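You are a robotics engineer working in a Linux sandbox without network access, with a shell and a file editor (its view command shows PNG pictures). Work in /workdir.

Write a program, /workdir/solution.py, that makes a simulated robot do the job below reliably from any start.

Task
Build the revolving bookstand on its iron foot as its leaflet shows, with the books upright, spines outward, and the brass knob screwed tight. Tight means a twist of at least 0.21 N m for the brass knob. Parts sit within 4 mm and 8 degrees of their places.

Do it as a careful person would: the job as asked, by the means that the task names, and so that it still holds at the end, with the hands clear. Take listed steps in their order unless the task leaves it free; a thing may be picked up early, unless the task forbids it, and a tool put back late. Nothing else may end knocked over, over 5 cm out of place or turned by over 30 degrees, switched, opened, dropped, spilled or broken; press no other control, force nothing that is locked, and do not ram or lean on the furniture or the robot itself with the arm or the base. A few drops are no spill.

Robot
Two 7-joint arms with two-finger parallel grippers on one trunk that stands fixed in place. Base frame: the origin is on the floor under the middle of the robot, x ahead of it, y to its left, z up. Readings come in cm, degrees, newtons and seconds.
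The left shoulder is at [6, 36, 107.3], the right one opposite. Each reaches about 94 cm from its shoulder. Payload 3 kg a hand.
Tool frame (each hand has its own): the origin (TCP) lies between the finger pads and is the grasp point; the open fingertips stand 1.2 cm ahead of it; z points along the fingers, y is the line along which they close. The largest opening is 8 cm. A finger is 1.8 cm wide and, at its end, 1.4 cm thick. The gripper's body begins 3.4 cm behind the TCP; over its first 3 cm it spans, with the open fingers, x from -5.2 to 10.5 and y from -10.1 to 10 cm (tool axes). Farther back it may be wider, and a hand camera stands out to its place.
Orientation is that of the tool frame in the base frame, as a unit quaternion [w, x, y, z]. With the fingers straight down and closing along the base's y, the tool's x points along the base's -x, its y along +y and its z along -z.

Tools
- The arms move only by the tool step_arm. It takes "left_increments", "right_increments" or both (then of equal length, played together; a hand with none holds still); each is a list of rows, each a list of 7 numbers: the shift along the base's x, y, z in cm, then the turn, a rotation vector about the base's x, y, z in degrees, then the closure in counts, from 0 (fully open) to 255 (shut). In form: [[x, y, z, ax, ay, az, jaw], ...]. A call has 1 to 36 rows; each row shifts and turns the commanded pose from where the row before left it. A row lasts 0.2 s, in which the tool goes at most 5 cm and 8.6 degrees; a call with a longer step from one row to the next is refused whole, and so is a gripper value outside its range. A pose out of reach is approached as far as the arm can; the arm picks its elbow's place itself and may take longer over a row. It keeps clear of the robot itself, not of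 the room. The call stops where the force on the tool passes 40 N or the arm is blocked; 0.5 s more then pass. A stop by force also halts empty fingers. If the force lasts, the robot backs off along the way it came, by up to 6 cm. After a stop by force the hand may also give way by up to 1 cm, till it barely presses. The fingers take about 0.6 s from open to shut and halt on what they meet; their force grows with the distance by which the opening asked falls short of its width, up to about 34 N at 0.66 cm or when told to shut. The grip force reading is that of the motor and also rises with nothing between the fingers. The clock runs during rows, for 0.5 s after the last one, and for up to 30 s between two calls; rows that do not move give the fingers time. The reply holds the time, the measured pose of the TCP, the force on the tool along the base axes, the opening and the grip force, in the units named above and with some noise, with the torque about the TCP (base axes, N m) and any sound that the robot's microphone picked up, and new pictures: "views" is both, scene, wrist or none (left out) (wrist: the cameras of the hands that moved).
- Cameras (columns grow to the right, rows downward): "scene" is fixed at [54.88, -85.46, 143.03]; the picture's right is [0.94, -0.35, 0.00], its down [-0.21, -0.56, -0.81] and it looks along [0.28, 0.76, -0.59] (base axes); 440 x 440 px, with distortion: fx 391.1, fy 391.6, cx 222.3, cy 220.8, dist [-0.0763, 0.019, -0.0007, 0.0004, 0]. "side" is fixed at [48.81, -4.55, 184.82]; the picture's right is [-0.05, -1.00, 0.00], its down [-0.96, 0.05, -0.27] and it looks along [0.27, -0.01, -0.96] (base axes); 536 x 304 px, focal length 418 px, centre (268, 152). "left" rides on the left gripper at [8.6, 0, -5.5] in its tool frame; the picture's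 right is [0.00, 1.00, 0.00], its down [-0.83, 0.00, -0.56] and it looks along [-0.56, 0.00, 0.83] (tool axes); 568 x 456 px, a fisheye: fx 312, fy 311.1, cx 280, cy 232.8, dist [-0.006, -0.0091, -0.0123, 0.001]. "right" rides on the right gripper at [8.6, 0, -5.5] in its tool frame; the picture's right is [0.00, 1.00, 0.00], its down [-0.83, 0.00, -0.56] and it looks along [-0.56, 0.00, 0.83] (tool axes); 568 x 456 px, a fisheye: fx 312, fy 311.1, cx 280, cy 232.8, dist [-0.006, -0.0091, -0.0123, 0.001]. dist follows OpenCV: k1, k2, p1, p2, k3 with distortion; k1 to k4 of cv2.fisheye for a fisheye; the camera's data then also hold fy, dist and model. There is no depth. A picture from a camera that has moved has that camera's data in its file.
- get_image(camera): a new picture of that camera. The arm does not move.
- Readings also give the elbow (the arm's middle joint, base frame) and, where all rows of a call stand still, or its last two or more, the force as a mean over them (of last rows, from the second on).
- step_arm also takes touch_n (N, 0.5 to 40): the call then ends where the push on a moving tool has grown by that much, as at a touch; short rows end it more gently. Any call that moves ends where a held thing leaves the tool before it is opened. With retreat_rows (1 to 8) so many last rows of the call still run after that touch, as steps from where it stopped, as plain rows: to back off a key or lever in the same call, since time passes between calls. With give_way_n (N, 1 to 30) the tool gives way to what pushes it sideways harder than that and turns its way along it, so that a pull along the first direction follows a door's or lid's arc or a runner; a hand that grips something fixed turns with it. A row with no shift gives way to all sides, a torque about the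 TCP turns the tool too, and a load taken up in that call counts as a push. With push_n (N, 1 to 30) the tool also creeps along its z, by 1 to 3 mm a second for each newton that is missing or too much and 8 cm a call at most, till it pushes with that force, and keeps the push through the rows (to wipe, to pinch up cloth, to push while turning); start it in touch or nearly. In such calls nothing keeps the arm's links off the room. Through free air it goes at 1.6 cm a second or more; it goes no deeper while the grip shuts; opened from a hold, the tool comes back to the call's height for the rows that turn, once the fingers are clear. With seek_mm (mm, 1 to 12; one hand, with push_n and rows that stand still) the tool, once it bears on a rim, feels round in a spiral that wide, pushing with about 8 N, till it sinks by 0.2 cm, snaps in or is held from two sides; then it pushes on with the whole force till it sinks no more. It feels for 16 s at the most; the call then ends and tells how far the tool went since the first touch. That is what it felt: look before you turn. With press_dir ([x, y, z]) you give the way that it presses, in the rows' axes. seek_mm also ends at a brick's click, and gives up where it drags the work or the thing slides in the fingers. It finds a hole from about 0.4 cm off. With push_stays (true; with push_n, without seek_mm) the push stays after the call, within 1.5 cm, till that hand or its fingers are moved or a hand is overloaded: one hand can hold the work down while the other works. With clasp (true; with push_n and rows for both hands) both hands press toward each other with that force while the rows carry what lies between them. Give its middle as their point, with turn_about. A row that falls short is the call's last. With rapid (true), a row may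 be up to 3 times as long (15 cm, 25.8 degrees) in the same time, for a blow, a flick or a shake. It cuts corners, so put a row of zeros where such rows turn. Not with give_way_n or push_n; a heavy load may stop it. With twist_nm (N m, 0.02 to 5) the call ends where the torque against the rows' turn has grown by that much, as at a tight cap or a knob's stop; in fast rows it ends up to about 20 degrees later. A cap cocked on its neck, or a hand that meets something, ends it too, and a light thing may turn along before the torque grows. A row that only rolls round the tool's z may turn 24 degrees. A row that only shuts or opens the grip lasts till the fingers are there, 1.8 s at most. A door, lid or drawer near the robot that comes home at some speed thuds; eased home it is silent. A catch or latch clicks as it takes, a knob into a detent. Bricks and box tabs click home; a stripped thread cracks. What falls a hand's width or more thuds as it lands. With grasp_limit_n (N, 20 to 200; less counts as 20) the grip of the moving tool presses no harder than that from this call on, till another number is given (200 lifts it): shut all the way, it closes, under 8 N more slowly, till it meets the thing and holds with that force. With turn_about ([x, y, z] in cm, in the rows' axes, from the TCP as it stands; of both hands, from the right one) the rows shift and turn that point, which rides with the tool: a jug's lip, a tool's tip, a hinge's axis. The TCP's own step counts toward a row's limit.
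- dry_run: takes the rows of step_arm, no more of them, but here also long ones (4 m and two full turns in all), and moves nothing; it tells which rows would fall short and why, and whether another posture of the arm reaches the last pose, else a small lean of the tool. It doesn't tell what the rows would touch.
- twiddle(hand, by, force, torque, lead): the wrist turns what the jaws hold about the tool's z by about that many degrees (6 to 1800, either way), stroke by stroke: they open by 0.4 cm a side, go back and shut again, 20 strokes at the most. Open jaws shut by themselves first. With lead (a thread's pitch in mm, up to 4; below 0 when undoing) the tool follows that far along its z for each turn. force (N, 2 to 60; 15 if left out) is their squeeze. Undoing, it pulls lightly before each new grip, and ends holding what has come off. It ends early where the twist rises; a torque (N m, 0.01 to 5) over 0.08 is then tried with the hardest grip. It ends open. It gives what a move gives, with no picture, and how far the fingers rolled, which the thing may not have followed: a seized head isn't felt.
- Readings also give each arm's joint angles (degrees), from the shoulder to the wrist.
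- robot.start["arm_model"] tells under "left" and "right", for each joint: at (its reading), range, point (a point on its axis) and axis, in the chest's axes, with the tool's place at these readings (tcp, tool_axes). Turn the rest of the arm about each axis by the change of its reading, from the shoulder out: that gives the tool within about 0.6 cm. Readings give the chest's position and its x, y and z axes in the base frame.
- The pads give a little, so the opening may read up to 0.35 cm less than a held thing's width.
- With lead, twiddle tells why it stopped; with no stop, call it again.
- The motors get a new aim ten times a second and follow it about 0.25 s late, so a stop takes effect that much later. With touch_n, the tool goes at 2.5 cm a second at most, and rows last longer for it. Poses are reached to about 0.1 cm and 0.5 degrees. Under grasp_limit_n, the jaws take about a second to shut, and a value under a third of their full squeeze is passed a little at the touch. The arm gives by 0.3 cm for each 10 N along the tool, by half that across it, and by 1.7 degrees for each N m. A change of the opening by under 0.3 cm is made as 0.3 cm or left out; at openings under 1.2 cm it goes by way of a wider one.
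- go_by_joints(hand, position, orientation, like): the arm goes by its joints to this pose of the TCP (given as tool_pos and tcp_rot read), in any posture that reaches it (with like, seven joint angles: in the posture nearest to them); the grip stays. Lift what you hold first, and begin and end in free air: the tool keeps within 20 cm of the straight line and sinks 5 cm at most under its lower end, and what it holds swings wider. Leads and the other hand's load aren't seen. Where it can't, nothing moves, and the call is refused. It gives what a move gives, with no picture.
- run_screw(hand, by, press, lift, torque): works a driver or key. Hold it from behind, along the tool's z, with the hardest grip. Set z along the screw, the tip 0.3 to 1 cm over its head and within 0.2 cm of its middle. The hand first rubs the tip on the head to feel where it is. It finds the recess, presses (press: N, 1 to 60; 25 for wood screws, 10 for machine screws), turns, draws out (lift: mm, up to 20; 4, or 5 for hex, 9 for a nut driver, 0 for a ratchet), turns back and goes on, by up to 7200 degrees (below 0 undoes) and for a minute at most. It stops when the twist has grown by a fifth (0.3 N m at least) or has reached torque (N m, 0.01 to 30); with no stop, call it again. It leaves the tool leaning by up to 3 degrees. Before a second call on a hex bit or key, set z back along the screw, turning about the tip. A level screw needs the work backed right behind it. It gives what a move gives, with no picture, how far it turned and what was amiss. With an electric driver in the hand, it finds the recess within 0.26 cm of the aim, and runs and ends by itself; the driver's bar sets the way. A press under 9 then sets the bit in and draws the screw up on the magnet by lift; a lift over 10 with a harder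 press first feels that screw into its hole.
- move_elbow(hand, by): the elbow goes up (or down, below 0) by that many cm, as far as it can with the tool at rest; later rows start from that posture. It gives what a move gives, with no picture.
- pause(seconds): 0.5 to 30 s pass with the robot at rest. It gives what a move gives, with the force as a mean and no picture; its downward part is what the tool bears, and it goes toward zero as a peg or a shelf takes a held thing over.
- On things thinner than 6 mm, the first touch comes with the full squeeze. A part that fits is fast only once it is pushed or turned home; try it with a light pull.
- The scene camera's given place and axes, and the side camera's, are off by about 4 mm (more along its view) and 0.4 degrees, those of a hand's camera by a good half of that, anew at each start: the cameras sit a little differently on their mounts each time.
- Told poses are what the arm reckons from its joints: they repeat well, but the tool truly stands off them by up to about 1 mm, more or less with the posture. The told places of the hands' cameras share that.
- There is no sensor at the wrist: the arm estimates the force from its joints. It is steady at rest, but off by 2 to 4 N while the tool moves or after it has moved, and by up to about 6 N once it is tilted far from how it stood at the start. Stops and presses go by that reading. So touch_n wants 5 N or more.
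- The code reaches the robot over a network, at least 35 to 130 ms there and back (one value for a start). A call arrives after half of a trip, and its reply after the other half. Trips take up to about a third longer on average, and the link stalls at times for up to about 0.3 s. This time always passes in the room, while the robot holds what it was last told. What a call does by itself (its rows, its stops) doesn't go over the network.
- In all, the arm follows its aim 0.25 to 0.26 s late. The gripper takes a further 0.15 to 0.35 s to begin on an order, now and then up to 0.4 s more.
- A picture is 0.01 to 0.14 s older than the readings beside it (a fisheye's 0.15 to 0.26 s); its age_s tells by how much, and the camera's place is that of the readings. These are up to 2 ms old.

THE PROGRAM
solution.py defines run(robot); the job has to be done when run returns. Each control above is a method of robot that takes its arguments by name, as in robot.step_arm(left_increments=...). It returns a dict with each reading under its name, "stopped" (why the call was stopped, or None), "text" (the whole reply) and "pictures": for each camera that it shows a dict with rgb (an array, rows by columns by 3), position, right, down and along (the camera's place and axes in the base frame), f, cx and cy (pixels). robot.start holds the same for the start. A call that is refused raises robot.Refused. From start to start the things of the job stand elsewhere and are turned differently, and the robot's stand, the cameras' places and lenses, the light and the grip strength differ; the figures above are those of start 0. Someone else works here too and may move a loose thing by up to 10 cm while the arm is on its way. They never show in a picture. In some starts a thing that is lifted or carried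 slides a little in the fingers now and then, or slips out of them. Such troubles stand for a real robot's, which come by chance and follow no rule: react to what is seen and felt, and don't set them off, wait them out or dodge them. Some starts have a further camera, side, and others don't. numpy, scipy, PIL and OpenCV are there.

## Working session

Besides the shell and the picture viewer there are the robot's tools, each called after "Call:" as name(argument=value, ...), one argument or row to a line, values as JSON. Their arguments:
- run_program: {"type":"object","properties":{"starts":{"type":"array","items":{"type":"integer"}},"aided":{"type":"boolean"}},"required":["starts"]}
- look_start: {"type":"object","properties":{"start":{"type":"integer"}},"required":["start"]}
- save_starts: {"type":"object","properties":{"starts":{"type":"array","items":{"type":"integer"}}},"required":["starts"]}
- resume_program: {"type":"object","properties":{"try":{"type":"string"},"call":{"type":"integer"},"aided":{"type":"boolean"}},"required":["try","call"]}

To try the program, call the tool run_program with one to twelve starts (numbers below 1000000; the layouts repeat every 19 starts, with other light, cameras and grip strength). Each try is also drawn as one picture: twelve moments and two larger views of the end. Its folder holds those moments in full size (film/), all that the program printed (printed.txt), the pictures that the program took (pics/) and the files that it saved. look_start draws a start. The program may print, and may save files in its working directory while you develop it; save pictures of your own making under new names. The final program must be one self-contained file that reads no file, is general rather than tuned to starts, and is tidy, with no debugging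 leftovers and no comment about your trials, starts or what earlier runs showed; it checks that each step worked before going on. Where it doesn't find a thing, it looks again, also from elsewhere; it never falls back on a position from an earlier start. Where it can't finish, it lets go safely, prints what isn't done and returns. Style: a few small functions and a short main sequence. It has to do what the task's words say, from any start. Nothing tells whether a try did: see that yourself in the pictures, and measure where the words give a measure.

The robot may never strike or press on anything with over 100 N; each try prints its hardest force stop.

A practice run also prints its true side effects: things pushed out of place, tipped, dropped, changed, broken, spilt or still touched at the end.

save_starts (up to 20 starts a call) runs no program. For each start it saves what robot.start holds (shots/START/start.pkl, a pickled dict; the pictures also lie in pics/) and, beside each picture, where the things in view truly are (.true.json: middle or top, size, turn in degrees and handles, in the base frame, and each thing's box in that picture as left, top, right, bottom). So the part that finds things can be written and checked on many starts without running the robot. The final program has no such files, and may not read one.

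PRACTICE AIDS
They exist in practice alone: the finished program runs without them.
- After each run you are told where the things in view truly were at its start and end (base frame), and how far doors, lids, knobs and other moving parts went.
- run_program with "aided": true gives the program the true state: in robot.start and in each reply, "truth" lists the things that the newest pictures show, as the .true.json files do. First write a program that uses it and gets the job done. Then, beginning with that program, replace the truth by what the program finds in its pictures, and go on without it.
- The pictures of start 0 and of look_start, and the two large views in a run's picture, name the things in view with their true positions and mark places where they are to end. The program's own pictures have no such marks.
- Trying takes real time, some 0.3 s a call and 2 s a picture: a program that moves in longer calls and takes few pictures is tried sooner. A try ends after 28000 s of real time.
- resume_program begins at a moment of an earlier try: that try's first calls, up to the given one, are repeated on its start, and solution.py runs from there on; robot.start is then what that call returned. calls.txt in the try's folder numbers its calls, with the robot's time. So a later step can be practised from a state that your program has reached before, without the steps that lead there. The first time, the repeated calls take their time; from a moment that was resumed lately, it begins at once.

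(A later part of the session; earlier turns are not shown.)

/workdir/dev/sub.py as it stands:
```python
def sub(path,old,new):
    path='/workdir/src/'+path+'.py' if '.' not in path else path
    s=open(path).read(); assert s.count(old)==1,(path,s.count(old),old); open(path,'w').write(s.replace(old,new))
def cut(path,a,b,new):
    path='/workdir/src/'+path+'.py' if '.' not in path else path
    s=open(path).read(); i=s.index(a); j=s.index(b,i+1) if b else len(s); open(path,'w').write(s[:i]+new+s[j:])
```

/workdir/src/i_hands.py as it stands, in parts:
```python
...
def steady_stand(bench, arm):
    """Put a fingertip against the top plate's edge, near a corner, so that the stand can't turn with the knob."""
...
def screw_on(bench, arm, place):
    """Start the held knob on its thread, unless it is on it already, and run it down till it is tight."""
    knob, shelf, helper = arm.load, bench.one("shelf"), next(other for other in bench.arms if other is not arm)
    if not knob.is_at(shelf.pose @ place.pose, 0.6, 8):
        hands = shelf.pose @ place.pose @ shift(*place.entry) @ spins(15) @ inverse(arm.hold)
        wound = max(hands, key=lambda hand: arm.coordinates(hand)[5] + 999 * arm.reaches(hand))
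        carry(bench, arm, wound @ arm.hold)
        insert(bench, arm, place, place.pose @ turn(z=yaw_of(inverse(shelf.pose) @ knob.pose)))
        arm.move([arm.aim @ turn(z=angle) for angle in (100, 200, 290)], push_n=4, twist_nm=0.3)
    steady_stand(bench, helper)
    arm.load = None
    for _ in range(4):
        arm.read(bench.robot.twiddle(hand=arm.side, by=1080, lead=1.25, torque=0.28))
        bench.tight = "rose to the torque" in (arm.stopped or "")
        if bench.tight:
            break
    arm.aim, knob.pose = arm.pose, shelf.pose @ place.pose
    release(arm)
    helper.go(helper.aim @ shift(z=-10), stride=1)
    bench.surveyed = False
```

```bash
cd /workdir && cat src/a_base.py src/g_plan.py
```

```text
"""Build the revolving bookstand with two arms and their hand cameras.

Lengths are in cm and angles in degrees, in the base frame; poses are 4 x 4 matrices.
"""
import collections
import contextlib
import functools
import itertools

import cv2
import numpy as np
from scipy import linalg, ndimage, optimize, spatial
from scipy.spatial.transform import Rotation


class Trouble(Exception):
    """A step didn't go as planned."""


class Slip(Trouble):
    def __init__(self, part):
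        super().__init__(f"the {part} slipped out of the fingers")
        self.part = part


# ---------------------------------------------------------------- geometry

def shift(x=0.0, y=0.0, z=0.0):
    pose = np.eye(4)
    pose[:3, 3] = x, y, z
    return pose


def turn(x=0.0, y=0.0, z=0.0):
    """The pose of a rotation vector."""
    pose = np.eye(4)
    pose[:3, :3] = Rotation.from_rotvec([x, y, z], degrees=True).as_matrix()
    return pose


def spins(step, stop=360):
    return np.array([turn(z=angle) for angle in np.arange(0, stop, step)])


def carry_points(pose, points):
    return points @ np.swapaxes(pose[..., :3, :3], -1, -2) + pose[..., None, :3, 3]


def nudged(pose, step):
    """The pose shifted by step[:3] and turned about its own origin by step[3:]."""
    moved = turn(*step[3:]) @ pose
    moved[:3, 3] = pose[:3, 3] + step[:3]
    return moved


def step_between(start, end):
    spin = Rotation.from_matrix(end[:3, :3] @ start[:3, :3].T)
    return np.r_[end[:3, 3] - start[:3, 3], spin.as_rotvec(degrees=True)]


def length(vectors):
    return np.linalg.norm(vectors, axis=-1)


def unit(vectors):
    return vectors / np.maximum(length(vectors), 1e-9)[..., None]


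def dot(a, b):
    return np.sum(a * b, axis=-1)


def wrap(angle, period=360):
    return (angle + period / 2) % period - period / 2


def tilt_of(pose):
    return np.degrees(np.arccos(np.clip(pose[..., 2, 2], -1, 1)))


def yaw_of(pose):
    return np.degrees(np.arctan2(pose[..., 1, 0] - pose[..., 0, 1], pose[..., 0, 0] + pose[..., 1, 1]))


UP = np.array([0.0, 0.0, 1.0])
FINGERS_DOWN = np.diag([-1.0, 1.0, -1.0, 1.0])
inverse = np.linalg.inv


def hand_pose(x, y, z, yaw=0.0, pitch=0.0):
    """Fingers down and the camera looking towards yaw; pitch leans the fingertips that way too."""
    return shift(x, y, z) @ turn(z=yaw) @ turn(y=-pitch) @ FINGERS_DOWN


# ---------------------------------------------------------------- planning

# Where a part may be held: the point between the pads, whether they close along its x rather than
# its y, its width there, the hand's leans relative to it, and what speaks against that hold.
SLIGHT, ANY = range(-30, 31, 15), range(-180, 180, 15)
HOLDS = {
    "foot": [((0, 0, 3.7), False, 1.2, SLIGHT, 0)],
    "shelf": [((0, 0, 11.55), False, 1.76, SLIGHT, 0), ((0, 0, 8.5), False, 3, ANY, 3)],
    "top": [((0, 0, 2.4), False, 4, SLIGHT, 0)],
    "knob": [((0, 0, 1.35), False, 3, [0], 0), ((0, 0, 1.1), False, 3, ANY, 1)],
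    "divider": [((0, 0, 9.4), False, 0.8, SLIGHT, 0), ((0, 0, 8.6), True, 5.6, ANY, 1), ((0, 0, 4.75), True, 5.6, ANY, 1)],
    "post": [((0, 0, 9.0), False, 1.2, ANY, 0), ((0, 0, 4.8), False, 1.2, ANY, 1)],
    "book": [((2.45, 0, 7), False, 3, [0], 0), ((0, 0, 6.4), False, 3, SLIGHT, 0.5)]
    + [((x, 0, z), False, 3, ANY, 1) for x in (-1.7, 1.7) for z in (1.1, 3.8, 6.5)]
    + [((0, 0, z), True, 5.5, ANY, 1) for z in (1.1, 3.8, 6.5)],
}
GAP, BACKED = 1.3, shift(z=-3.5)
Grasps = collections.namedtuple("Grasps", "poses widths costs final")
Goal = collections.namedtuple("Goal", "poses entry relief cost place barred", defaults=(0, None, ()))
Plan = collections.namedtuple("Plan", "cost part arm grasp width pose goal")


@functools.cache
def hand_cloud(opening):
    boxes = hand_boxes(opening)
    return np.float32(np.vstack([box_points(*box, spacing) for box, spacing in zip(boxes, [0.9, 1, 0.9, 2] + [0.6] * 6)]))


@functools.cache
def grasps_of(kind):
    """The hand's poses in the part's frame. Only those of the first hold serve to put it in its place."""
    shape, found = SHAPES[kind], []
    for index, (point, crosswise, width, leans, cost) in enumerate(HOLDS[kind]):
        for yaw, lean in itertools.product((0, 180) if kind == "book" else (0,), leans):
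            grasp = hand_pose(*point, yaw + 90 * crosswise, lean)
            if not inside(carry_points(inverse(grasp), shape.sparse), hand_boxes(width + GAP)[:4], 0.3).any():
                found.append((grasp, width, cost, index == 0))
    return Grasps(*map(np.array, zip(*found)))


class Relief:
    """The height of the bench and of all that is on it, widened by a margin."""

    def __init__(self, parts, margin):
        points = np.vstack([np.zeros((1, 3))] + [part.cloud() for part in parts if part.kind != "table"])
        heights = np.where(GRID[..., 0] > TABLE_BACK, BASKET, TABLE)
        np.maximum.at(heights, cells_of(points), points[:, 2])
        size = 2 * round(margin / CELL) + 1
        self.heights = cv2.dilate(heights, cv2.getStructuringElement(cv2.MORPH_ELLIPSE, (size, size)))

    def clearance(self, poses, cloud):
        gaps = [np.zeros(0)]
        for first in range(0, len(poses), 200):
            points = carry_points(np.float32(poses[first:first + 200]), cloud)
            gaps.append((points[..., 2] - self.heights[cells_of(points)]).min(1))
        return np.concatenate(gaps)


def raised(hands, width, relief):
    """The hands lifted till they clear the relief, and by how much."""
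    lifts = np.maximum(0.13 - relief.clearance(hands, hand_cloud(width + GAP)), 0)
    return hands + lifts[:, None, None] * (shift(z=1) - np.eye(4)), lifts


def rate(arm, goal, grasps, wanted):
    """For each pose of the goal and each wanted grasp, how awkward that is for the arm (inf: impossible)."""
    hands = goal.poses[:, None] @ grasps.poses
    lean, skew = 180 - tilt_of(hands), np.abs(hands[..., 2, 1])
    costs = goal.cost + grasps.costs + lean / 15 + 8 * skew + np.maximum(-arm.sign * hands[..., 1, 3], 0) / 15
    fine = (lean < 62) & (skew < 0.55) & wanted & (arm not in goal.barred)
    if goal.place:
        fine &= grasps.final
        if goal.entry[:2].any():
            outward = unit(hands[..., :2, 0]) @ unit(goal.entry[:2])
            fine, costs = fine & (outward > 0.3), costs + 3 * (1 - outward)
    for moved in (hands, hands @ BACKED, shift(*goal.entry) @ hands):
        fine[fine] = arm.reaches(moved[fine])
    for width in set(grasps.widths):
        these = fine & (grasps.widths == width)
        clear, lifts = raised(hands[these], width, goal.relief)
        reserve = 0.05 if goal.place else 1.22 * np.abs(clear[:, 2, 2]) + 0.9 * np.abs(clear[:, 2, 0]) - 0.2
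        costs[these] += 1.5 * lifts
        fine[these] = lifts <= reserve
        if goal.entry[:2].any():
            these &= fine
            fine[these] = goal.relief.clearance(shift(*goal.entry) @ hands[these], hand_cloud(width)) > 0.5
    return np.where(fine, costs, np.inf)


class Options:
    """The cheapest way to hold a part at each of some goals, for each arm and grasp."""

    def __init__(self, arms, kind, goals, wanted):
        grasps, variants = grasps_of(kind), symmetries(kind)
        self.goals, self.costs = goals, np.full((len(goals), len(arms), len(grasps.poses)), np.inf)
        self.poses = np.zeros(self.costs.shape + (4, 4))
        for (g, goal), (a, arm) in itertools.product(enumerate(goals), enumerate(arms)):
            poses = (goal.poses[:, None] @ variants).reshape(-1, 4, 4)
            costs = rate(arm, goal._replace(poses=poses), grasps, np.broadcast_to(wanted, self.costs.shape[1:])[a])
            self.costs[g, a], self.poses[g, a] = costs.min(0), poses[costs.argmin(0)]


def plan_move(arms, part, relief, goals, stations, luck):
    """The first hop of the cheapest way to bring the part to one of the goals, if need be by
    putting it down at stations and taking it anew. luck varies the choice."""
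    grasps = grasps_of(part.kind)
    start = Options(arms, part.kind, [Goal(part.pose[None], UP, relief)], True)
    taking = start.costs[0] + luck(start.costs[0].shape)
    ends = Options(arms, part.kind, goals + stations, bool(stations) | np.isfinite(taking))
    costs = ends.costs.copy()
    costs[len(goals):] = np.inf
    for _ in range(3 if stations else 0):
        onward = (ends.costs[len(goals):] + costs.min(0)).min((1, 2))
        costs[len(goals):] = ends.costs[len(goals):] + onward[:, None, None] + 10
    costs += taking + luck((len(costs), 1, 1))
    if not np.isfinite(costs).any():
        return None
    end, arm, grasp = np.unravel_index(costs.argmin(), costs.shape)
    variant = inverse(part.pose) @ start.poses[0, arm, grasp]
    return Plan(costs.min(), part, arms[arm], variant @ grasps.poses[grasp], grasps.widths[grasp],
                ends.poses[end, arm, grasp] @ inverse(variant), ends.goals[end])


def heights_over(poses, cloud, relief):
    """A path's heights: one hump that clears the relief, with ramps to either side."""
    needs = ndimage.maximum_filter1d(poses[:, 2, 3] - relief.clearance(poses, cloud) + 1, 5, mode="nearest")
    needs[[0, -1]] = np.maximum(needs, poses[:, 2, 3])[[0, -1]]
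    hump = np.minimum(np.maximum.accumulate(needs), np.maximum.accumulate(needs[::-1])[::-1])
    return (hump - 2 * np.abs(np.subtract(*np.indices((len(hump),) * 2)))).max(1)


def plan_route(arm, end, relief):
    """Poses that take the hand and its load from above where they are to above end. A load goes
    round things rather than over them, and stays away from the table's edge."""
    start, cloud = arm.aim, hand_cloud(round(arm.opening, 1))
    straight = arm.between(start, end, 1)
    middle, routes = straight[(len(straight) - 1) // 2], []
    vias = [(-8, 0), (-8, 8 * arm.sign)]
    if arm.load:
        cloud = np.float32(np.r_[cloud, carry_points(arm.hold, arm.load.shape.sparse)])
        vias = [(start - end)[:2, 3] * share + (x, y) for share in (-0.3, 0, 0.3) for x in range(-12, 13, 4) for y in (-8, 0, 8)]
    for path in [[start, end]] + [[start, shift(*via) @ middle, end] for via in vias]:
        poses = np.vstack([start[None]] + [arm.between(one, other, 1.2) for one, other in zip(path, path[1:])])
        heights = heights_over(poses, cloud, relief)
        poses[:, 2, 3] = heights if arm.load else np.maximum(heights + 0.7, poses[:, 2, 3])
        cost = 0.1 * len(poses) + 0.5 * len(path) + 30 * (~arm.reaches(poses, 0.2)).any()
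        if arm.load:
            cost += 0.5 * (heights.max() + heights.mean()) + 0.5 * max(62 - poses[:, 0, 3].min(), 0)
        routes.append((cost, poses))
    poses = min(routes, key=lambda route: route[0])[1]
    return poses[0], np.r_[poses[2:-1:2 if arm.load else 3], poses[-1:]]
```

```bash
cd /workdir && cat dev/log.py dev/st.py dev/t2b.py dev/lg.sh dev/build.sh
```

```text
# ======== DEV LOGGING ========
import pickle as _pk, traceback as _tb, time as _time, sys as _sys
np.set_printoptions(precision=2, suppress=True, linewidth=200)
_L = open("log.txt", "w"); _S = {"t": 0, "call": 0, "pic": 0, "depth": 0, "bench": None, "snaps": [], "truth": []}
def _log(*a):
    _L.write("%4.0f c%d %s%s\n" % (_S["t"], _S["call"], " " * _S["depth"], " ".join(map(str, a)))); _L.flush()
def _pp(p):
    return "[%.2f %.2f %.2f y%.1f t%.1f]" % (*p[:3, 3], yaw_of(p) if p[2, 2] > -.5 else yaw_of(p @ FINGERS_DOWN), min(tilt_of(p), 180 - tilt_of(p)))
def _snap(tag, view=None):
    b = _S["bench"]
    _S["snaps"].append(dict(tag=tag, call=_S["call"], pic=_S["pic"], t=_S["t"], parts=[(q.kind, q.pose, q.colour, q.support, q.misfits.copy()) for q in b.parts], truth=_S["truth"],
        arms={a.side: dict(mount=a.mount, pose=a.pose, opening=a.opening, hold=a.hold, load=b.parts.index(a.load) if a.load in b.parts else None) for a in b.arms}))
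class _Robot:
    def __init__(s, r):
        s.r, s.Refused, s.start = r, r.Refused, dict(r.start)
        if "_ARM_MODEL" in globals(): s.start.setdefault("arm_model", _ARM_MODEL)
    def __getattr__(s, name):
        def call(**k):
            rep = getattr(s.r, name)(**k); _S["call"] += 1
            if _S["call"] > globals().get("_MAX_CALLS", 1500): raise _Stop()
            _S["t"] = rep.get("time", _S["t"]) or _S["t"]
            if rep.get("truth"):
                _S["truth"] = rep["truth"]; _S.setdefault("truths", []).append((_S["call"], rep["truth"]))
            if name == "get_image":
                _S["pic"] += 1; _S.setdefault("pics", []).append(dict(call=_S["call"], side=k["camera"], hand={a.side: (a.pose, a.opening) for a in _S["bench"].arms}[k["camera"]]))
            elif name == "step_arm":
                side = "left" if "left_increments" in k else "right"
                heard = [l for l in rep["text"].split("\n") if "heard" in l]
                heard += [l[l.index("row"):] for l in rep["text"].split("\n") if "out of reach" in l]
                J = rep[side + "_joint angles"]; _S.setdefault("joints", []).append((_S["call"], side, J, rep[side + "_tool_pos"]))
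                if rep["stopped"] or heard or _S.get("verbose"): _log("  *", side[0], len(k[side + "_increments"]), (rep["stopped"] or "").split("; the commanded")[0].replace("the force on the tool changed by as much as was asked","TOUCH").replace("stopped in ",""), *heard, rep[side + "_tool_pos"], "F", rep[side + "_ft_force"], "o", rep[side + "_opening"])
            else:
                _log("  *", name, k, rep["stopped"], [l for l in rep["text"].split("\n") if "heard" in l or "roll" in l])
            return rep
        return call
def _wrap(owner, name, before=None, after=None):
    f = getattr(owner, name) if owner else globals()[name]
    def g(*a, **k):
        if before: _log(name, before(*a, **k))
        _S["depth"] += 1
        try: r = f(*a, **k)
        except Trouble as e:
            if before and not getattr(e, "logged", 0): e.logged = 1; _log("!!", name, e)
            raise
        finally: _S["depth"] -= 1
        if after: _log(" ->", name, after(r, *a, **k)); _snap(name)
        return r
    setattr(owner, name, g) if owner else globals().__setitem__(name, g)
def _truth(q, back=0):
    T = _S["truth"] + [x for c, t in _S.get("truths", []) if back and c > _S["call"] - back for x in t]
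    c = [x for x in T if q.kind in x["name"]]
    if not c: return ""
    x = min(c, key=lambda x: length(q.middle() - x["centre"])); d = q.middle() - x["centre"]
    return "T%s" % d if length(d) < 3 else ""
def _desc(q, back=0): return "%s %s s%.2f/%.0f %s" % (q, _pp(q.pose), q.support, q.seen, _truth(q, back))
def _hold(arm):
    if not arm.load: return ""
    return "dhold %s" % np.round(np.r_[(arm.hold - _S["hold0"])[:3, 3], step_between(_S["hold0"], arm.hold)[3:]], 2)
def _rel(bench, arm, base):
    places = [p for p in PLACES if p.kind == arm.load.kind]
    r = min((inverse(base.pose @ p.pose) @ arm.load.pose for p in places), key=lambda r: length(r[:2, 3]))
    return "rel %s" % _pp(r)
def _pick_after(r, bench, plan):
    _S["hold0"] = plan.arm.hold
    return "%s o%.2f %s" % (r, plan.arm.opening, _pp(plan.arm.pose))
_wrap(None, "follow", lambda b, p: "%s %s %s cost %.1f %s -> %s" % (p.arm.side, p.part, "PLACE" if p.goal.place else "ASIDE", p.cost, _pp(p.part.pose), _pp(p.pose)))
_wrap(None, "pick", lambda b, p: "w%.1f" % p.width, _pick_after)
_wrap(None, "look_at_load", None, lambda r, b, a: "s%.2f/%.0f %s" % (a.load.support, a.load.seen, _hold(a)))
_wrap(None, "sight", None, lambda r, b, a, base: "%s | %s" % (_desc(base), _rel(b, a, base)))
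_wrap(None, "steer", None, lambda r, a, pose: "err %s" % step_between(a.load.pose, pose))
if "height_over" in globals(): _wrap(None, "height_over", None, lambda r, b, a, base, seat: "%.2f" % r[0])
for _n in ("insert", "slide_in", "push_home", "turn_stand", "screw_on", "set_down", "let_go", "steady_stand"):
    if _n in globals(): _wrap(None, _n, lambda *a, **k: "")
_wrap(Bench, "follow_shelf", None, lambda r, b, *a: _desc(b.one("shelf"))) if globals().get("_FS") else 0
_wrap(Bench, "check", None, lambda r, b, a, q, p: _desc(q))
_wrap(Bench, "confirm", None, lambda r, b, a, q, *p: _desc(q))
_wrap(Bench, "recognise", lambda b, v: "%d views" % len(v), lambda r, b, v: "%s placed %d; weak/tilted: %s" % (r, len(b.placed()), "; ".join(_desc(q, 26) for q in b.parts if q.support < SURE - .05 or 2 < tilt_of(q.pose) < 178)))
class _Stop(Exception): pass
_let_go = let_go
def let_go(bench, *a):
    _log("TROUBLE", _sys.exc_info()[1])
    _S["troubles"] = _S.get("troubles", 0) + 1
    if _S["troubles"] > globals().get("_MAX_TROUBLES", 0): raise _Stop()
    return _let_go(bench, *a)
_init = Bench.__init__
def _binit(self, robot): _init(self, robot); _S["bench"] = self
Bench.__init__ = _binit
_run = run
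def run(robot):
    t0 = _time.process_time()
    try: (globals().get("dev_run") or _run)(_Robot(robot))
    except _Stop: _log("STOPPED at trouble")
    except BaseException: _log(_tb.format_exc()); raise
    finally:
        _log("END cpu %.0f pics %d" % (_time.process_time() - t0, _S["pic"]))
        if _S["bench"]: _snap("end")
        _pk.dump(dict(snaps=_S["snaps"], pics=_S.get("pics"), truths=_S.get("truths"), joints=_S.get("joints")), open("state.pkl", "wb"))
"""attempt heights per part: st.py RUN"""
import sys,glob,re
for d in sorted(glob.glob(f'/workdir/runs/{sys.argv[1]}*')):
    out=[]
    for l in open(d+'/log.txt'):
        m=re.search(r'follow (\w)\w+ (?:(\w)\w+ )?(\w+) (PLACE|ASIDE)',l)
        if m: out.append(' '+m[1].upper()+(m[2].upper() if m[2] else m[3][:2])+('~' if m[4]=='ASIDE' else ''))
        m=re.search(r'height_over ([-.\d]+)',l)
        if m and float(m[1])>.29: out.append('(%.1f)'%float(m[1]))
        if 'TOUCH' in l and out and re.match(r' [LR][RGBY]',[o for o in out if o[0]==' '][-1]): out.append('!')
        if 'TROUBLE' in l: out.append('<%s %s>'%(l.split()[1],l.split('TROUBLE')[1].strip()[:46]))
        if 'heard' in l: out.append('<%s %s>'%(l.split()[1],l.split('heard:')[1].split('[')[0].strip()))
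        m=re.search(r'recognise (\d+) views',l)
        if m: out.append(' v'+m[1])
        if 'END' in l or 'Error' in l: out.append(' '+l.strip())
    print(d.split('/')[-1][4:],''.join(out)[:900])
_MAX_TROUBLES = 2
#!/bin/sh
# usage: [W=width N=maxlines X=exclude G=include S=skip] lg.sh run  -> compact log (capped)
sed 's/the force on the tool changed by as much as was asked; the commanded pose now lies on the row.s line, as far along as the tool got/TOUCH/; s/stopped in //; s/ ([a-z]* hand)://; s/  */ /g' $(ls -d /workdir/runs/$1* | head -1)/log.txt | grep -v -E "${X:-look_at_load|steer|pick w|-> pick True}" | grep -E "${G:-.}" | tail -n ${S:-+1} | head -${N:-50} | cut -c1-${W:-150}
#!/bin/sh
# usage: dev/build.sh out [extra files]
out=$1; shift; cd /workdir; cat src/[a-z]_*.py "$@" > $out
```

```bash
cd /workdir && PYTHONPATH=$PYTHONPATH:dev python3 - <<'E'
from sub import *
sub('src/i_hands.py','''    steady_stand(bench, helper)
    arm.load = None
''','''    arm.load = None
    steady_stand(bench, helper)
''')
E
dev/build.sh solution.py dev/log.py dev/t5.py && python3 -c "import solution" && cat dev/t5.py | head -5; cat src/f_find.py
```

```text
_MAX_TROUBLES = 5


# ---------------------------------------------------------------- finding the parts

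COUNTS = {"shelf": 1, "top": 1, "foot": 1, "mat": 1, "table": 1, "divider rack": 1, "post rack": 1,
          "book": 8, "divider": 4, "post": 4, "knob": 1}
FIXTURES = ("table", "mat", "divider rack", "post rack")
SIDES = {"book": [turn(x=90), turn(y=90)], "divider": [turn(x=90), turn(y=90)], "post": [turn(x=90)],
         "knob": [turn(x=17), turn(x=28), turn(x=90), turn(x=103)], "shelf": [turn(x=115)], "top": [turn(x=180)]}
SURE, LIKELY, POSSIBLE = 0.48, 0.36, 0.28


def headings(shape, side):
    """The side turned every way about the vertical that looks different."""
    period = shape.period if abs(side[2, 2]) > 0.999 or shape.period == 180 else 360
    return spins(min(30 / shape.radius, 20), period or 1) @ side


def standing(kind):
    """Poses of a part that stands on the bench."""
    shape = SHAPES[kind]
    if kind in ("table", "mat"):
        return [shift(z=TABLE) @ turn(z=yaw) for yaw in np.arange(-5, 5, 0.7)]
    return [shift(z=floor) @ way for way in headings(shape, np.eye(4)) for floor in (MAT, TABLE)[:1 + (kind == "knob")]]


def lying(kind):
    """Poses of a part that lies flat, on the bench or on another part."""
    shape = SHAPES[kind]
    return [shape.resting(way, MAT + height) for side in [np.eye(4), *SIDES.get(kind, [])]
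            for way in headings(shape, side) for height in (-0.85, 0, 1, 3.4, 7.6, 12.8)]


def leaning(kind):
    """Poses of a part at any slant."""
    shape = SHAPES[kind]
    step, steepest = min(55 / shape.radius, 20), 45 if kind in ("shelf", "top", "foot") else 91
    sides = [turn(x=tilt) @ roll for tilt in np.arange(step, steepest + 30 * (not shape.period), step)
             for roll in spins(15, shape.period or 1)]
    return [shape.resting(yaw @ side, MAT + height) for side in sides for yaw in spins(step) for height in (0, 3.4)]


def still_seated(part, views, scene):
    """A part that was put in its place is taken to be there, unless the views clearly deny it."""
    seated, loose, others = part.twin(), part.twin(), [other for other in scene if other is not part]
    astray, play = (shift(x=0.8), RESTING) if part.kind == "book" else (shift(z=0.9), LOOSE)
    fit([seated], views, others, LEANING)
    refit(loose, [part.pose, part.pose @ astray], views, others, play)
    part.support = max(seated.support, loose.support)
    return part.support > POSSIBLE and (loose.support < seated.support + 0.12 or loose.is_at(part.pose, 0.3, 7))


class Search:
    """Makes out the parts in a set of views. Ghosts are finds that have proved wrong. What the
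    earliest views bear out as well, with all parts accounted for, belongs to the room."""

    def __init__(self, views, ghosts=(), earliest=(), flat=False):
        self.views, self.ghosts, self.earliest, self.flat = views, ghosts, earliest, flat
        self.found, self.candidates, self.relief = [], [], None

    def missing(self, kind):
        return COUNTS[kind] - sum(part.kind == kind for part in self.found)

    def settle(self, part, scene):
        """Fit a part as resting where it is put, unless it clearly tilts or lies at another height."""
        others = [other for other in scene if other is not part]
        fit([part], self.views, others)
        if not self.flat and part.kind not in FIXTURES and part.support > 0.12:
            loose = part.twin()
            fit([loose], self.views, others, LOOSE)
            if loose.support > part.support + 0.04:
                part.pose, part.support = loose.pose, loose.support
        part.support -= self.doubt(part, part not in scene)

    def doubt(self, part, new):
        """What speaks against a find: it has proved wrong, floats in the air, or is part of the room."""
        doubt = 0.12 * sum(ghost.kind == part.kind and part.is_at(ghost.pose, 1, 15) for ghost in self.ghosts)
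        if self.earliest and new and part.support > 0.2:
            twin = part.twin()
            fit([twin], self.earliest, (), SEATED, reaches=(2, 2))
            gap, (x, _, z) = self.relief.clearance(part.pose[None], part.shape.sparse)[0], part.cloud().T
            doubt += max(twin.support - 0.15, 0) + 0.3 * (gap > 0.6 or z.min() < TABLE - 0.5 or x.max() > TABLE_BACK + 1)
        return doubt

    def refine(self, part):
        """Fit a part anew from poses that are swung about either of its ends; a post also end for end."""
        height = part.shape.height
        guesses = [part.pose @ end @ turn(*10 * way) @ inverse(end) for end in (shift(), shift(z=height)) for way in ROUND[::4]]
        if part.kind == "post":
            guesses += [part.pose @ shift(z=height + along) @ turn(x=180) for along in (0, 0.45, 0.9)]
            guesses += [part.pose @ shift(z=along) for along in (-0.9, -0.45, 0.45)]
        for view in self.views:
            view.explain([other for other in self.found if other is not part])
        refit(part, [part.pose, *guesses], self.views, self.found, LOOSE, bias=0)
        return part

    def consider(self, candidates, scene, least):
        """Take the best candidates, as far as they are wanted and have room."""
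        self.relief = Relief(self.found, 0.5)
        for part in candidates:
            self.settle(part, scene)
        self.candidates = sorted(self.candidates + candidates, key=lambda part: -part.support)
        for part in self.candidates:
            if part.support > least and self.missing(part.kind) and not any(map(part.overlaps, self.found)):
                self.found.append(part)

    def seek(self, stances, kinds, least=SURE):
        sweep, known = None, None
        for kind in filter(self.missing, kinds):
            if known != len(self.found):
                sweep, known = Sweep(self.views, self.found), len(self.found)
            poses = sweep.proposals([Part(kind, np.eye(4))], stances(kind), 2 * self.missing(kind) + 10)
            self.consider([Part(kind, pose) for pose in poses], self.found, least)

    def make_do(self):
        """Improve the best of the weaker finds and take them, and make sure of those that tilt."""
        for kind in filter(self.missing, SIDES):
            weak = [part for part in self.candidates if part.kind == kind and not any(map(part.overlaps, self.found))]
            self.consider([self.refine(Part(kind, part.pose)) for part in weak[:self.missing(kind) + 2]], self.found, SURE)
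        self.consider([], [], POSSIBLE)
        for part in self.found:
            if tilt_of(part.pose) > 6:
                self.refine(part)

    def seek_rack(self, kind):
        """Find a rack together with the parts in it."""
        rack = Part(kind, np.eye(4))
        for rack.pose in Sweep(self.views, self.found).proposals([rack, *rack_parts(rack)], standing(kind), 1):
            group = [rack, *rack_parts(rack)]
            self.consider(group, self.found + group, POSSIBLE)


def rack_parts(rack):
    """The parts as they would stand in a full rack."""
    kind, lift = ("divider", 0.2) if rack.kind == "divider rack" else ("post", 0.5)
    return [Part(kind, rack.pose @ shift(x, 0, lift) @ turn(z=90)) for x in RACK]


def calibrate(views):
    """Fit the cameras' mounts on the large parts that stand on the mat, and return those."""
    search = Search(views, flat=True)
    for kinds in (("shelf", "top", "foot"), ("book",)):
        search.seek(standing, kinds, POSSIBLE)
        for view in views:
            view.explain([])
        for _ in range(2):
            fit(search.found, views, reaches=(6, 5, 4, 3, 2, 2), calibrate=True)
    return search.found
```

Call:
run_program(
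  starts=[78,80,81,82,83,84],
  aided=true,
)

```text
start 78: the program ran to its end; ended at 1593 s after 776 calls; force stops 0; side effects: none; picture: runs/051_start78/film.png
truly, at the start (base frame, cm): iron foot middle [73.9, -15.4, 77.4], turned -73.0 degrees; turning shelf middle [81.5, 4.8, 81.6], turned 5.0 degrees; divider panel middle [74.7, 23.6, 79.8], turned -91.0 degrees; divider panel middle [79.0, 23.5, 79.8], turned -91.0 degrees; divider panel middle [83.3, 23.5, 79.8], turned -91.0 degrees; divider panel middle [87.6, 23.5, 79.8], turned -91.0 degrees; corner post middle [74.0, -47.9, 80.1], turned -91.0 degrees; corner post middle [78.3, -47.9, 80.1], turned -91.0 degrees; corner post middle [82.6, -48.0, 80.1], turned -91.0 degrees; corner post middle [86.9, -48.0, 80.1], turned -91.0 degrees; red miniature book middle [65.0, 5.1, 78.7], turned -97.0 degrees; red miniature book middle [64.1, -38.3, 78.7], turned -91.0 degrees; blue miniature book middle [64.2, -26.3, 78.7], turned -91.0 degrees; blue miniature book middle [63.6, -1.4, 78.7], turned 23.0 degrees; yellow miniature book middle [90.3, -14.4, 78.7], turned -13.0 degrees; yellow miniature book middle [61.2, -47.5, 78.7], turned 1.0 degrees
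truly, at the end (base frame, cm): iron foot middle [67.5, -3.0, 77.4], turned -138.0 degrees; turning shelf middle [67.5, -3.1, 83.6], turned 56.0 degrees; divider panel middle [71.7, -4.6, 82.0], turned -34.0 degrees; divider panel middle [63.2, -1.5, 82.0], turned 146.0 degrees; divider panel middle [65.9, -7.4, 82.0], turned -124.0 degrees; divider panel middle [69.0, 1.2, 82.0], turned -124.0 degrees; corner post middle [76.6, -1.3, 82.1], turned 90.0 degrees; corner post middle [58.3, -4.9, 82.1], turned -136.0 degrees; corner post middle [65.7, 6.1, 82.1], turned 156.0 degrees; corner post middle [69.2, -12.2, 82.1], turned -180.0 degrees; red miniature book middle [61.7, -4.3, 82.1], turned -34.0 degrees; red miniature book middle [64.2, -6.1, 82.1], turned -32.0 degrees; blue miniature book middle [68.7, -9.0, 82.1], turned 56.0 degrees; blue miniature book middle [70.5, -6.3, 82.1], turned 57.0 degrees; yellow miniature book middle [73.4, -1.9, 82.1], turned 146.0 degrees; yellow miniature book middle [70.8, 0.0, 82.1], turned 147.0 degrees
the divider slipped out of the fingers
the post doesn't seem to sit in its place
the yellow book slipped out of the fingers
Done.

start 80: the program ran to its end; ended at 1422 s after 709 calls; force stops 0; side effects: none; picture: runs/051_start80/film.png
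truly, at the start (base frame, cm): iron foot middle [78.0, -12.6, 77.4], turned -91.0 degrees; turning shelf middle [82.0, 8.8, 81.6], turned -89.0 degrees; divider panel middle [74.8, 23.4, 79.8], turned -91.0 degrees; divider panel middle [79.1, 23.3, 79.8], turned -91.0 degrees; divider panel middle [83.4, 23.2, 79.8], turned -91.0 degrees; divider panel middle [87.7, 23.2, 79.8], turned -91.0 degrees; corner post middle [73.3, -48.1, 80.1], turned -91.0 degrees; corner post middle [77.6, -48.1, 80.1], turned -91.0 degrees; corner post middle [81.9, -48.2, 80.1], turned -91.0 degrees; corner post middle [86.2, -48.3, 80.1], turned -91.0 degrees; red miniature book middle [61.8, 6.4, 78.7], turned 118.0 degrees; red miniature book middle [61.8, -46.8, 78.7], turned -95.0 degrees; blue miniature book middle [64.6, -27.9, 78.7], turned 88.0 degrees; blue miniature book middle [65.5, -10.8, 78.7], turned -25.0 degrees; yellow miniature book middle [72.3, -2.0, 78.7], turned -99.0 degrees; yellow miniature book middle [68.8, -44.4, 78.7], turned -18.0 degrees
truly, at the end (base frame, cm): iron foot middle [67.6, 2.2, 77.4], turned 85.0 degrees; turning shelf middle [67.5, 2.2, 83.6], turned 58.0 degrees; divider panel middle [71.9, 0.8, 82.0], turned 147.0 degrees; divider panel middle [63.2, 3.7, 82.0], turned -32.0 degrees; divider panel middle [66.1, -2.1, 82.0], turned 58.0 degrees; divider panel middle [69.0, 6.6, 82.0], turned -122.0 degrees; corner post middle [69.6, -6.9, 82.1], turned 25.0 degrees; corner post middle [58.4, 0.2, 82.1], turned 28.0 degrees; corner post middle [65.5, 11.4, 82.1], turned 145.0 degrees; corner post middle [76.7, 4.3, 82.1], turned -131.0 degrees; red miniature book middle [65.9, 8.2, 82.1], turned -122.0 degrees; red miniature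 book middle [64.3, 5.4, 82.1], turned -122.0 degrees; blue miniature book middle [64.3, -1.0, 82.1], turned -32.0 degrees; blue miniature book middle [61.6, 0.8, 82.1], turned -32.0 degrees; yellow miniature book middle [68.8, -15.9, 78.7], turned 0.0 degrees; yellow miniature book middle [68.8, -44.4, 78.7], turned -18.0 degrees
the green book slipped out of the fingers
no way to take the green book to its place
no way to take the green book to its place
no way to take the green book to its place
no way to take the green book to its place
no way to take the green book to its place

start 81: the program ran to its end; ended at 1083 s after 534 calls; force stops 0; side effects: case panel is still touched; picture: runs/051_start81/film.png
truly, at the start (base frame, cm): iron foot middle [81.6, -3.9, 77.4], turned -172.0 degrees; turning shelf middle [81.5, 13.8, 81.6], turned -88.0 degrees; divider panel middle [74.0, 28.4, 79.8], turned -90.0 degrees; divider panel middle [78.3, 28.4, 79.8], turned -90.0 degrees; divider panel middle [82.6, 28.3, 79.8], turned -90.0 degrees; divider panel middle [86.9, 28.3, 79.8], turned -90.0 degrees; corner post middle [73.7, -43.1, 80.1], turned -90.0 degrees; corner post middle [78.0, -43.1, 80.1], turned -90.0 degrees; corner post middle [82.3, -43.2, 80.1], turned -90.0 degrees; corner post middle [86.6, -43.2, 80.1], turned -90.0 degrees; red miniature book middle [64.0, 8.2, 78.7], turned 99.0 degrees; red miniature book middle [63.7, -33.6, 78.7], turned -90.0 degrees; blue miniature book middle [63.8, -21.6, 78.7], turned -90.0 degrees; blue miniature book middle [60.3, 0.9, 78.7], turned 89.0 degrees; yellow miniature book middle [65.7, -6.3, 78.7], turned -69.0 degrees; yellow miniature book middle [60.3, -39.4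, 78.7], turned -116.0 degrees
truly, at the end (base frame, cm): iron foot middle [69.2, -3.1, 77.4], turned 39.0 degrees; turning shelf middle [69.1, -3.1, 83.6], turned 60.0 degrees; divider panel middle [73.6, -4.4, 82.1], turned -30.0 degrees; divider panel middle [70.8, 1.9, 83.0], turned -120.0 degrees; divider panel middle [67.8, -7.5, 82.0], turned -121.0 degrees; divider panel middle [64.7, -1.8, 82.0], turned 150.0 degrees; corner post middle [73.7, -43.1, 80.1], turned -90.0 degrees; corner post middle [78.0, -43.1, 80.1], turned -90.0 degrees; corner post middle [82.3, -43.2, 80.1], turned -90.0 degrees; corner post middle [86.6, -43.2, 80.1], turned -90.0 degrees; red miniature book middle [60.8, 20.3, 78.7], turned 121.0 degrees; red miniature book middle [63.7, -33.6, 78.7], turned -90.0 degrees; blue miniature book middle [63.8, -21.6, 78.7], turned -90.0 degrees; blue miniature book middle [61.9, 14.2, 78.7], turned -179.0 degrees; yellow miniature book middle [86.0, -14.1, 78.7], turned -60.0 degrees; yellow miniature book middle [60.3, -39.4, 78.7], turned -116.0 degrees
the divider slipped out of the fingers
the left hand didn't get through (stopped in row 1 (left hand): the force on the tool changed by as much as was asked; the commanded pose now lies on the row's line, as far along as the tool got)
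the left hand didn't get through (stopped in row 1 (left hand): the force on the tool changed by as much as was asked; the commanded pose now lies on the row's line, as far along as the tool got)
the left hand didn't get through (stopped in row 1 (left hand): the force on the tool changed by as much as was asked; the commanded pose now lies on the row's line, as far along as the tool got)
the left hand didn't get through (stopped in row 1 (left hand): the force on the tool changed by as much as was asked; the commanded pose now lies on the row's line, as far along as the tool got)
the left hand didn't get through (stopped in row 1 (left hand): the force on the tool changed by as much as was asked; the commanded pose now lies on the row's line, as far along as the tool got)

start 82: the program ran to its end; ended at 1020 s after 460 calls; force stops 0; side effects: case panel is still touched; picture: runs/051_start82/film.png
truly, at the start (base frame, cm): iron foot middle [76.3, 0.6, 77.4], turned 55.0 degrees; turning shelf middle [82.5, 19.5, 81.6], turned -88.0 degrees; divider panel middle [75.1, 34.1, 79.8], turned -90.0 degrees; divider panel middle [79.4, 34.0, 79.8], turned -90.0 degrees; divider panel middle [83.7, 34.0, 79.8], turned -90.0 degrees; divider panel middle [88.0, 34.0, 79.8], turned -90.0 degrees; corner post middle [74.6, -37.4, 80.1], turned -90.0 degrees; corner post middle [78.9, -37.5, 80.1], turned -90.0 degrees; corner post middle [83.2, -37.5, 80.1], turned -90.0 degrees; corner post middle [87.5, -37.5, 80.1], turned -90.0 degrees; red miniature book middle [60.2, 3.1, 78.7], turned 37.0 degrees; red miniature book middle [64.7, -27.9, 78.7], turned -90.0 degrees; blue miniature book middle [60.7, -15.0, 78.7], turned -16.0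 degrees; blue miniature book middle [67.4, 31.2, 78.7], turned 133.0 degrees; yellow miniature book middle [60.4, 17.2, 78.7], turned -56.0 degrees; yellow miniature book middle [64.5, -36.8, 78.7], turned -157.0 degrees
truly, at the end (base frame, cm): iron foot middle [68.5, 1.0, 77.4], turned 169.0 degrees; turning shelf middle [68.5, 0.9, 83.6], turned 50.0 degrees; divider panel middle [63.4, 3.5, 83.0], turned -39.0 degrees; divider panel middle [72.6, -1.1, 82.1], turned -40.0 degrees; divider panel middle [66.7, -3.5, 82.1], turned -130.0 degrees; divider panel middle [86.8, 28.3, 76.3], turned -57.0 degrees; corner post middle [74.6, -37.4, 80.1], turned -90.0 degrees; corner post middle [78.9, -37.5, 80.1], turned -90.0 degrees; corner post middle [83.2, -37.5, 80.1], turned -90.0 degrees; corner post middle [87.5, -37.5, 80.1], turned -90.0 degrees; red miniature book middle [71.9, -15.2, 78.7], turned 0.0 degrees; red miniature book middle [64.7, -27.9, 78.7], turned -90.0 degrees; blue miniature book middle [60.7, -15.0, 78.7], turned -16.0 degrees; blue miniature book middle [67.4, 31.2, 78.7], turned 133.0 degrees; yellow miniature book middle [60.4, 17.2, 78.7], turned -56.0 degrees; yellow miniature book middle [64.5, -36.8, 78.7], turned -157.0 degrees
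the divider slipped out of the fingers
the divider isn't where it was expected
the divider isn't where it was expected
the fingers met something on their way to the divider
the fingers met something on their way to the divider
the left hand didn't get through (stopped in row 1 (left hand): the force on the tool changed by as much as was asked; the commanded pose now lies on the row's line, as far along as the tool got)

start 83: the program ran to its end; ended at 1592 s after 781 calls; force stops 0; side effects: none; picture: runs/051_start83/film.png
truly, at the start (base frame, cm): iron foot middle [85.6, -7.8, 77.4], turned -5.0 degrees; turning shelf middle [84.3, 9.2, 81.6], turned 87.0 degrees; divider panel middle [73.5, 29.5, 79.8], turned -90.0 degrees; divider panel middle [77.8, 29.5, 79.8], turned -90.0 degrees; divider panel middle [82.1, 29.5, 79.8], turned -90.0 degrees; divider panel middle [86.4, 29.5, 79.8], turned -90.0 degrees; corner post middle [73.5, -42.0, 80.1], turned -90.0 degrees; corner post middle [77.8, -42.0, 80.1], turned -90.0 degrees; corner post middle [82.1, -42.0, 80.1], turned -90.0 degrees; corner post middle [86.4, -42.0, 80.1], turned -90.0 degrees; red miniature book middle [61.9, -8.8, 78.7], turned 39.0 degrees; red miniature book middle [60.0, -32.2, 78.7], turned 79.0 degrees; blue miniature book middle [71.5, -20.5, 78.7], turned 6.0 degrees; blue miniature book middle [66.4, 2.6, 78.7], turned -98.0 degrees; yellow miniature book middle [60.8, 10.0, 78.7], turned 136.0 degrees; yellow miniature book middle [80.3, -19.3, 78.7], turned 161.0 degrees
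truly, at the end (base frame, cm): iron foot middle [68.0, -2.0, 77.4], turned 22.0 degrees; turning shelf middle [68.0, -2.0, 83.6], turned 54.0 degrees; divider panel middle [72.2, -3.7, 82.0], turned -36.0 degrees; divider panel middle [63.7, -0.3, 82.0], turned 145.0 degrees; divider panel middle [66.3, -6.2, 82.0], turned -126.0 degrees; divider panel middle [69.6, 2.2, 82.0], turned 54.0 degrees; corner post middle [77.2, -0.5, 82.1], turned 156.0 degrees; corner post middle [58.7, -3.5, 82.1], turned 154.0 degrees; corner post middle [66.5, 7.2, 82.1], turned 102.0 degrees; corner post middle [69.4, -11.2, 82.1], turned -69.0 degrees; red miniature book middle [69.0, -8.1, 82.1], turned 54.0 degrees; red miniature book middle [71.0, -5.4, 82.1], turned 54.0 degrees; blue miniature book middle [73.9, -1.0, 82.1], turned 144.0 degrees; blue miniature book middle [71.4, 1.1, 82.1], turned 144.0 degrees; yellow miniature book middle [65.0, 1.2, 82.1], turned -125.0 degrees; yellow miniature book middle [66.7, 4.0, 82.1], turned -122.0 degrees
the post slipped out of the fingers
Done.

start 84: the program ran to its end; ended at 1038 s after 539 calls; force stops 0; side effects: none; picture: runs/051_start84/film.png
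truly, at the start (base frame, cm): iron foot middle [82.9, -2.7, 77.4], turned 99.0 degrees; turning shelf middle [80.4, 15.3, 81.6], turned -87.0 degrees; divider panel middle [72.7, 29.7, 79.8], turned -89.0 degrees; divider panel middle [77.0, 29.8, 79.8], turned -89.0 degrees; divider panel middle [81.3, 29.9, 79.8], turned -89.0 degrees; divider panel middle [85.6, 29.9, 79.8], turned -89.0 degrees; corner post middle [73.9, -41.8, 80.1], turned -89.0 degrees; corner post middle [78.2, -41.7, 80.1], turned -89.0 degrees; corner post middle [82.5, -41.6, 80.1], turned -89.0 degrees; corner post middle [86.8, -41.6, 80.1], turned -89.0 degrees; red miniature book middle [68.1, 13.9, 78.7], turned -145.0 degrees; red miniature book middle [70.7, -33.2, 78.7], turned -117.0 degrees; blue miniature book middle [64.4, -23.0, 78.7], turned -14.0 degrees; blue miniature book middle [65.7, 29.1, 78.7], turned -69.0 degrees; yellow miniature book middle [60.0, -0.6, 78.7], turned 60.0 degrees; yellow miniature book middle [65.6, -40.9, 78.7], turned 52.0 degrees
truly, at the end (base frame, cm): iron foot middle [68.5, 0.0, 77.4], turned 126.0 degrees; turning shelf middle [68.5, -0.1, 83.6], turned 56.0 degrees; divider panel middle [72.8, -1.7, 82.0], turned 146.0 degrees; divider panel middle [66.9, -4.4, 82.0], turned 56.0 degrees; divider panel middle [64.2, 1.5, 82.0], turned 146.0 degrees; divider panel middle [70.1, 4.2, 82.0], turned -124.0 degrees; corner post middle [69.8, -10.6, 75.6], turned 170.0 degrees; corner post middle [66.8, 9.1, 82.1], turned -177.0 degrees; corner post middle [70.4, -18.1, 75.6], turned 155.0 degrees; corner post middle [59.4, -1.8, 82.1], turned -1.0 degrees; red miniature book middle [68.1, 13.9, 78.7], turned -145.0 degrees; red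 miniature book middle [70.7, -33.2, 78.7], turned -117.0 degrees; blue miniature book middle [64.4, -23.0, 78.7], turned -14.0 degrees; blue miniature book middle [65.7, 29.1, 78.7], turned -69.0 degrees; yellow miniature book middle [80.0, -19.3, 78.7], turned 30.0 degrees; yellow miniature book middle [65.6, -40.9, 78.7], turned 52.0 degrees
the divider slipped out of the fingers
the post slipped out of the fingers
the post slipped out of the fingers
Not in place: post, post, blue book, blue book, red book, red book, green book, green book, yellow book, yellow book, top, knob
```

```bash
cd /workdir; for d in runs/051_*; do cp -rl $d keep/; done; python3 dev/st.py 051; du -sh keep runs | tr '\n' ' '; df -h . | tail -1
```

```text
start78  v12 RB~ LR~ Rfo~ Lsh Ldi Ldi Ldi<c159 the divider slipped out of the fingers> v12 Ldi Ldi~ Ldi(0.4)(0.4)(0.4)(0.4) Rpo Rpo Rpo<c337 the post doesn't seem to sit in its place> v12 Rpo RB RB RR RR RG LG RY~<c544 the yellow book slipped out of the fingers> v12 LY~ LY RY~ LY v12 Rto Rkn(1.1)(0.7) v12 1593 c776 END cpu 97 pics 214
start80  v12 RY~ LR~! Rfo~ Lsh Ldi Ldi Ldi Ldi~ Ldi Rpo Rpo Rpo Rpo RB~ RB RB~ RB RR LR RG~ LG LG~ LG<c491 the green book slipped out of the fingers> v12 v16<c534 no way to take the green book to its place> v12 v16<c577 no way to take the green book to its place> v12 v16<c621 no way to take the green book to its place> v12 v16<c665 no way to take the green book to its place> v12 v16<c709 no way to take the green book to its place> 1422 c709 END cpu 169 pics 206
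start81  v12 LB~ RY~ LR~ Rfo~ Lsh Ldi Ldi<c151 the divider slipped out of the fingers> v12 v16 Ldi Ldi~ Ldi Ldi~ Ldi<c285 the left hand didn't get through (stopped in r> v12 v16 Ldi<c350 the left hand didn't get through (stopped in r> v12 v16 Ldi<c411 the left hand didn't get through (stopped in r> v12 v16 Ldi<c473 the left hand didn't get through (stopped in r> v12 v16 Ldi<c534 the left hand didn't get through (stopped in r> 1083 c534 END cpu 130 pics 162
start82  v12 RR~ Lfo~ Lsh Ldi Ldi Ldi<c137 the divider slipped out of the fingers> v12 v16 Ldi~<c185 the divider isn't where it was expected> v12 v16 Ldi~<c244 the divider isn't where it was expected> v12 v21 Ldi~<c308 the fingers met something on their way to the > v12 v21 Ldi~<c372 the fingers met something on their way to the > v12 v21 Ldi~ Ldi<c460 the left hand didn't get through (stopped in r> 1019 c460 END cpu 169 pics 150
start83  v12 LB~ RR~ Rfo~ Lsh Ldi(0.4)(0.4)(0.4)(0.4) Ldi Ldi Ldi~ Ldi Rpo Rpo Rpo<c277 the post slipped out of the fingers> v12 v16 Rpo Rpo~ Rpo LB RB~ LB RR RR RG RG~ RG LY~ LY RY~ LY v12 Rto(1.6)(1.6)(1.6) Rkn(0.8) v12 1592 c781 END cpu 101 pics 207
start84  v12 RY~ Rfo~ Lsh Ldi<c95 the divider slipped out of the fingers> v12 Ldi Ldi(1.0) Ldi Ldi Rpo<c230 the post slipped out of the fingers> v12 v16 Rpo Rpo Rpo<c328 the post slipped out of the fingers> v12 v16 v20 RG~ RY~ RY~ RY~ RY~ RY~ RY~! RY~ RY~! RY~ 1038 c539 END cpu 154 pics 159
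1.7G	keep 161M	runs /dev/vda        252G  4.5G   77G   6% /
```

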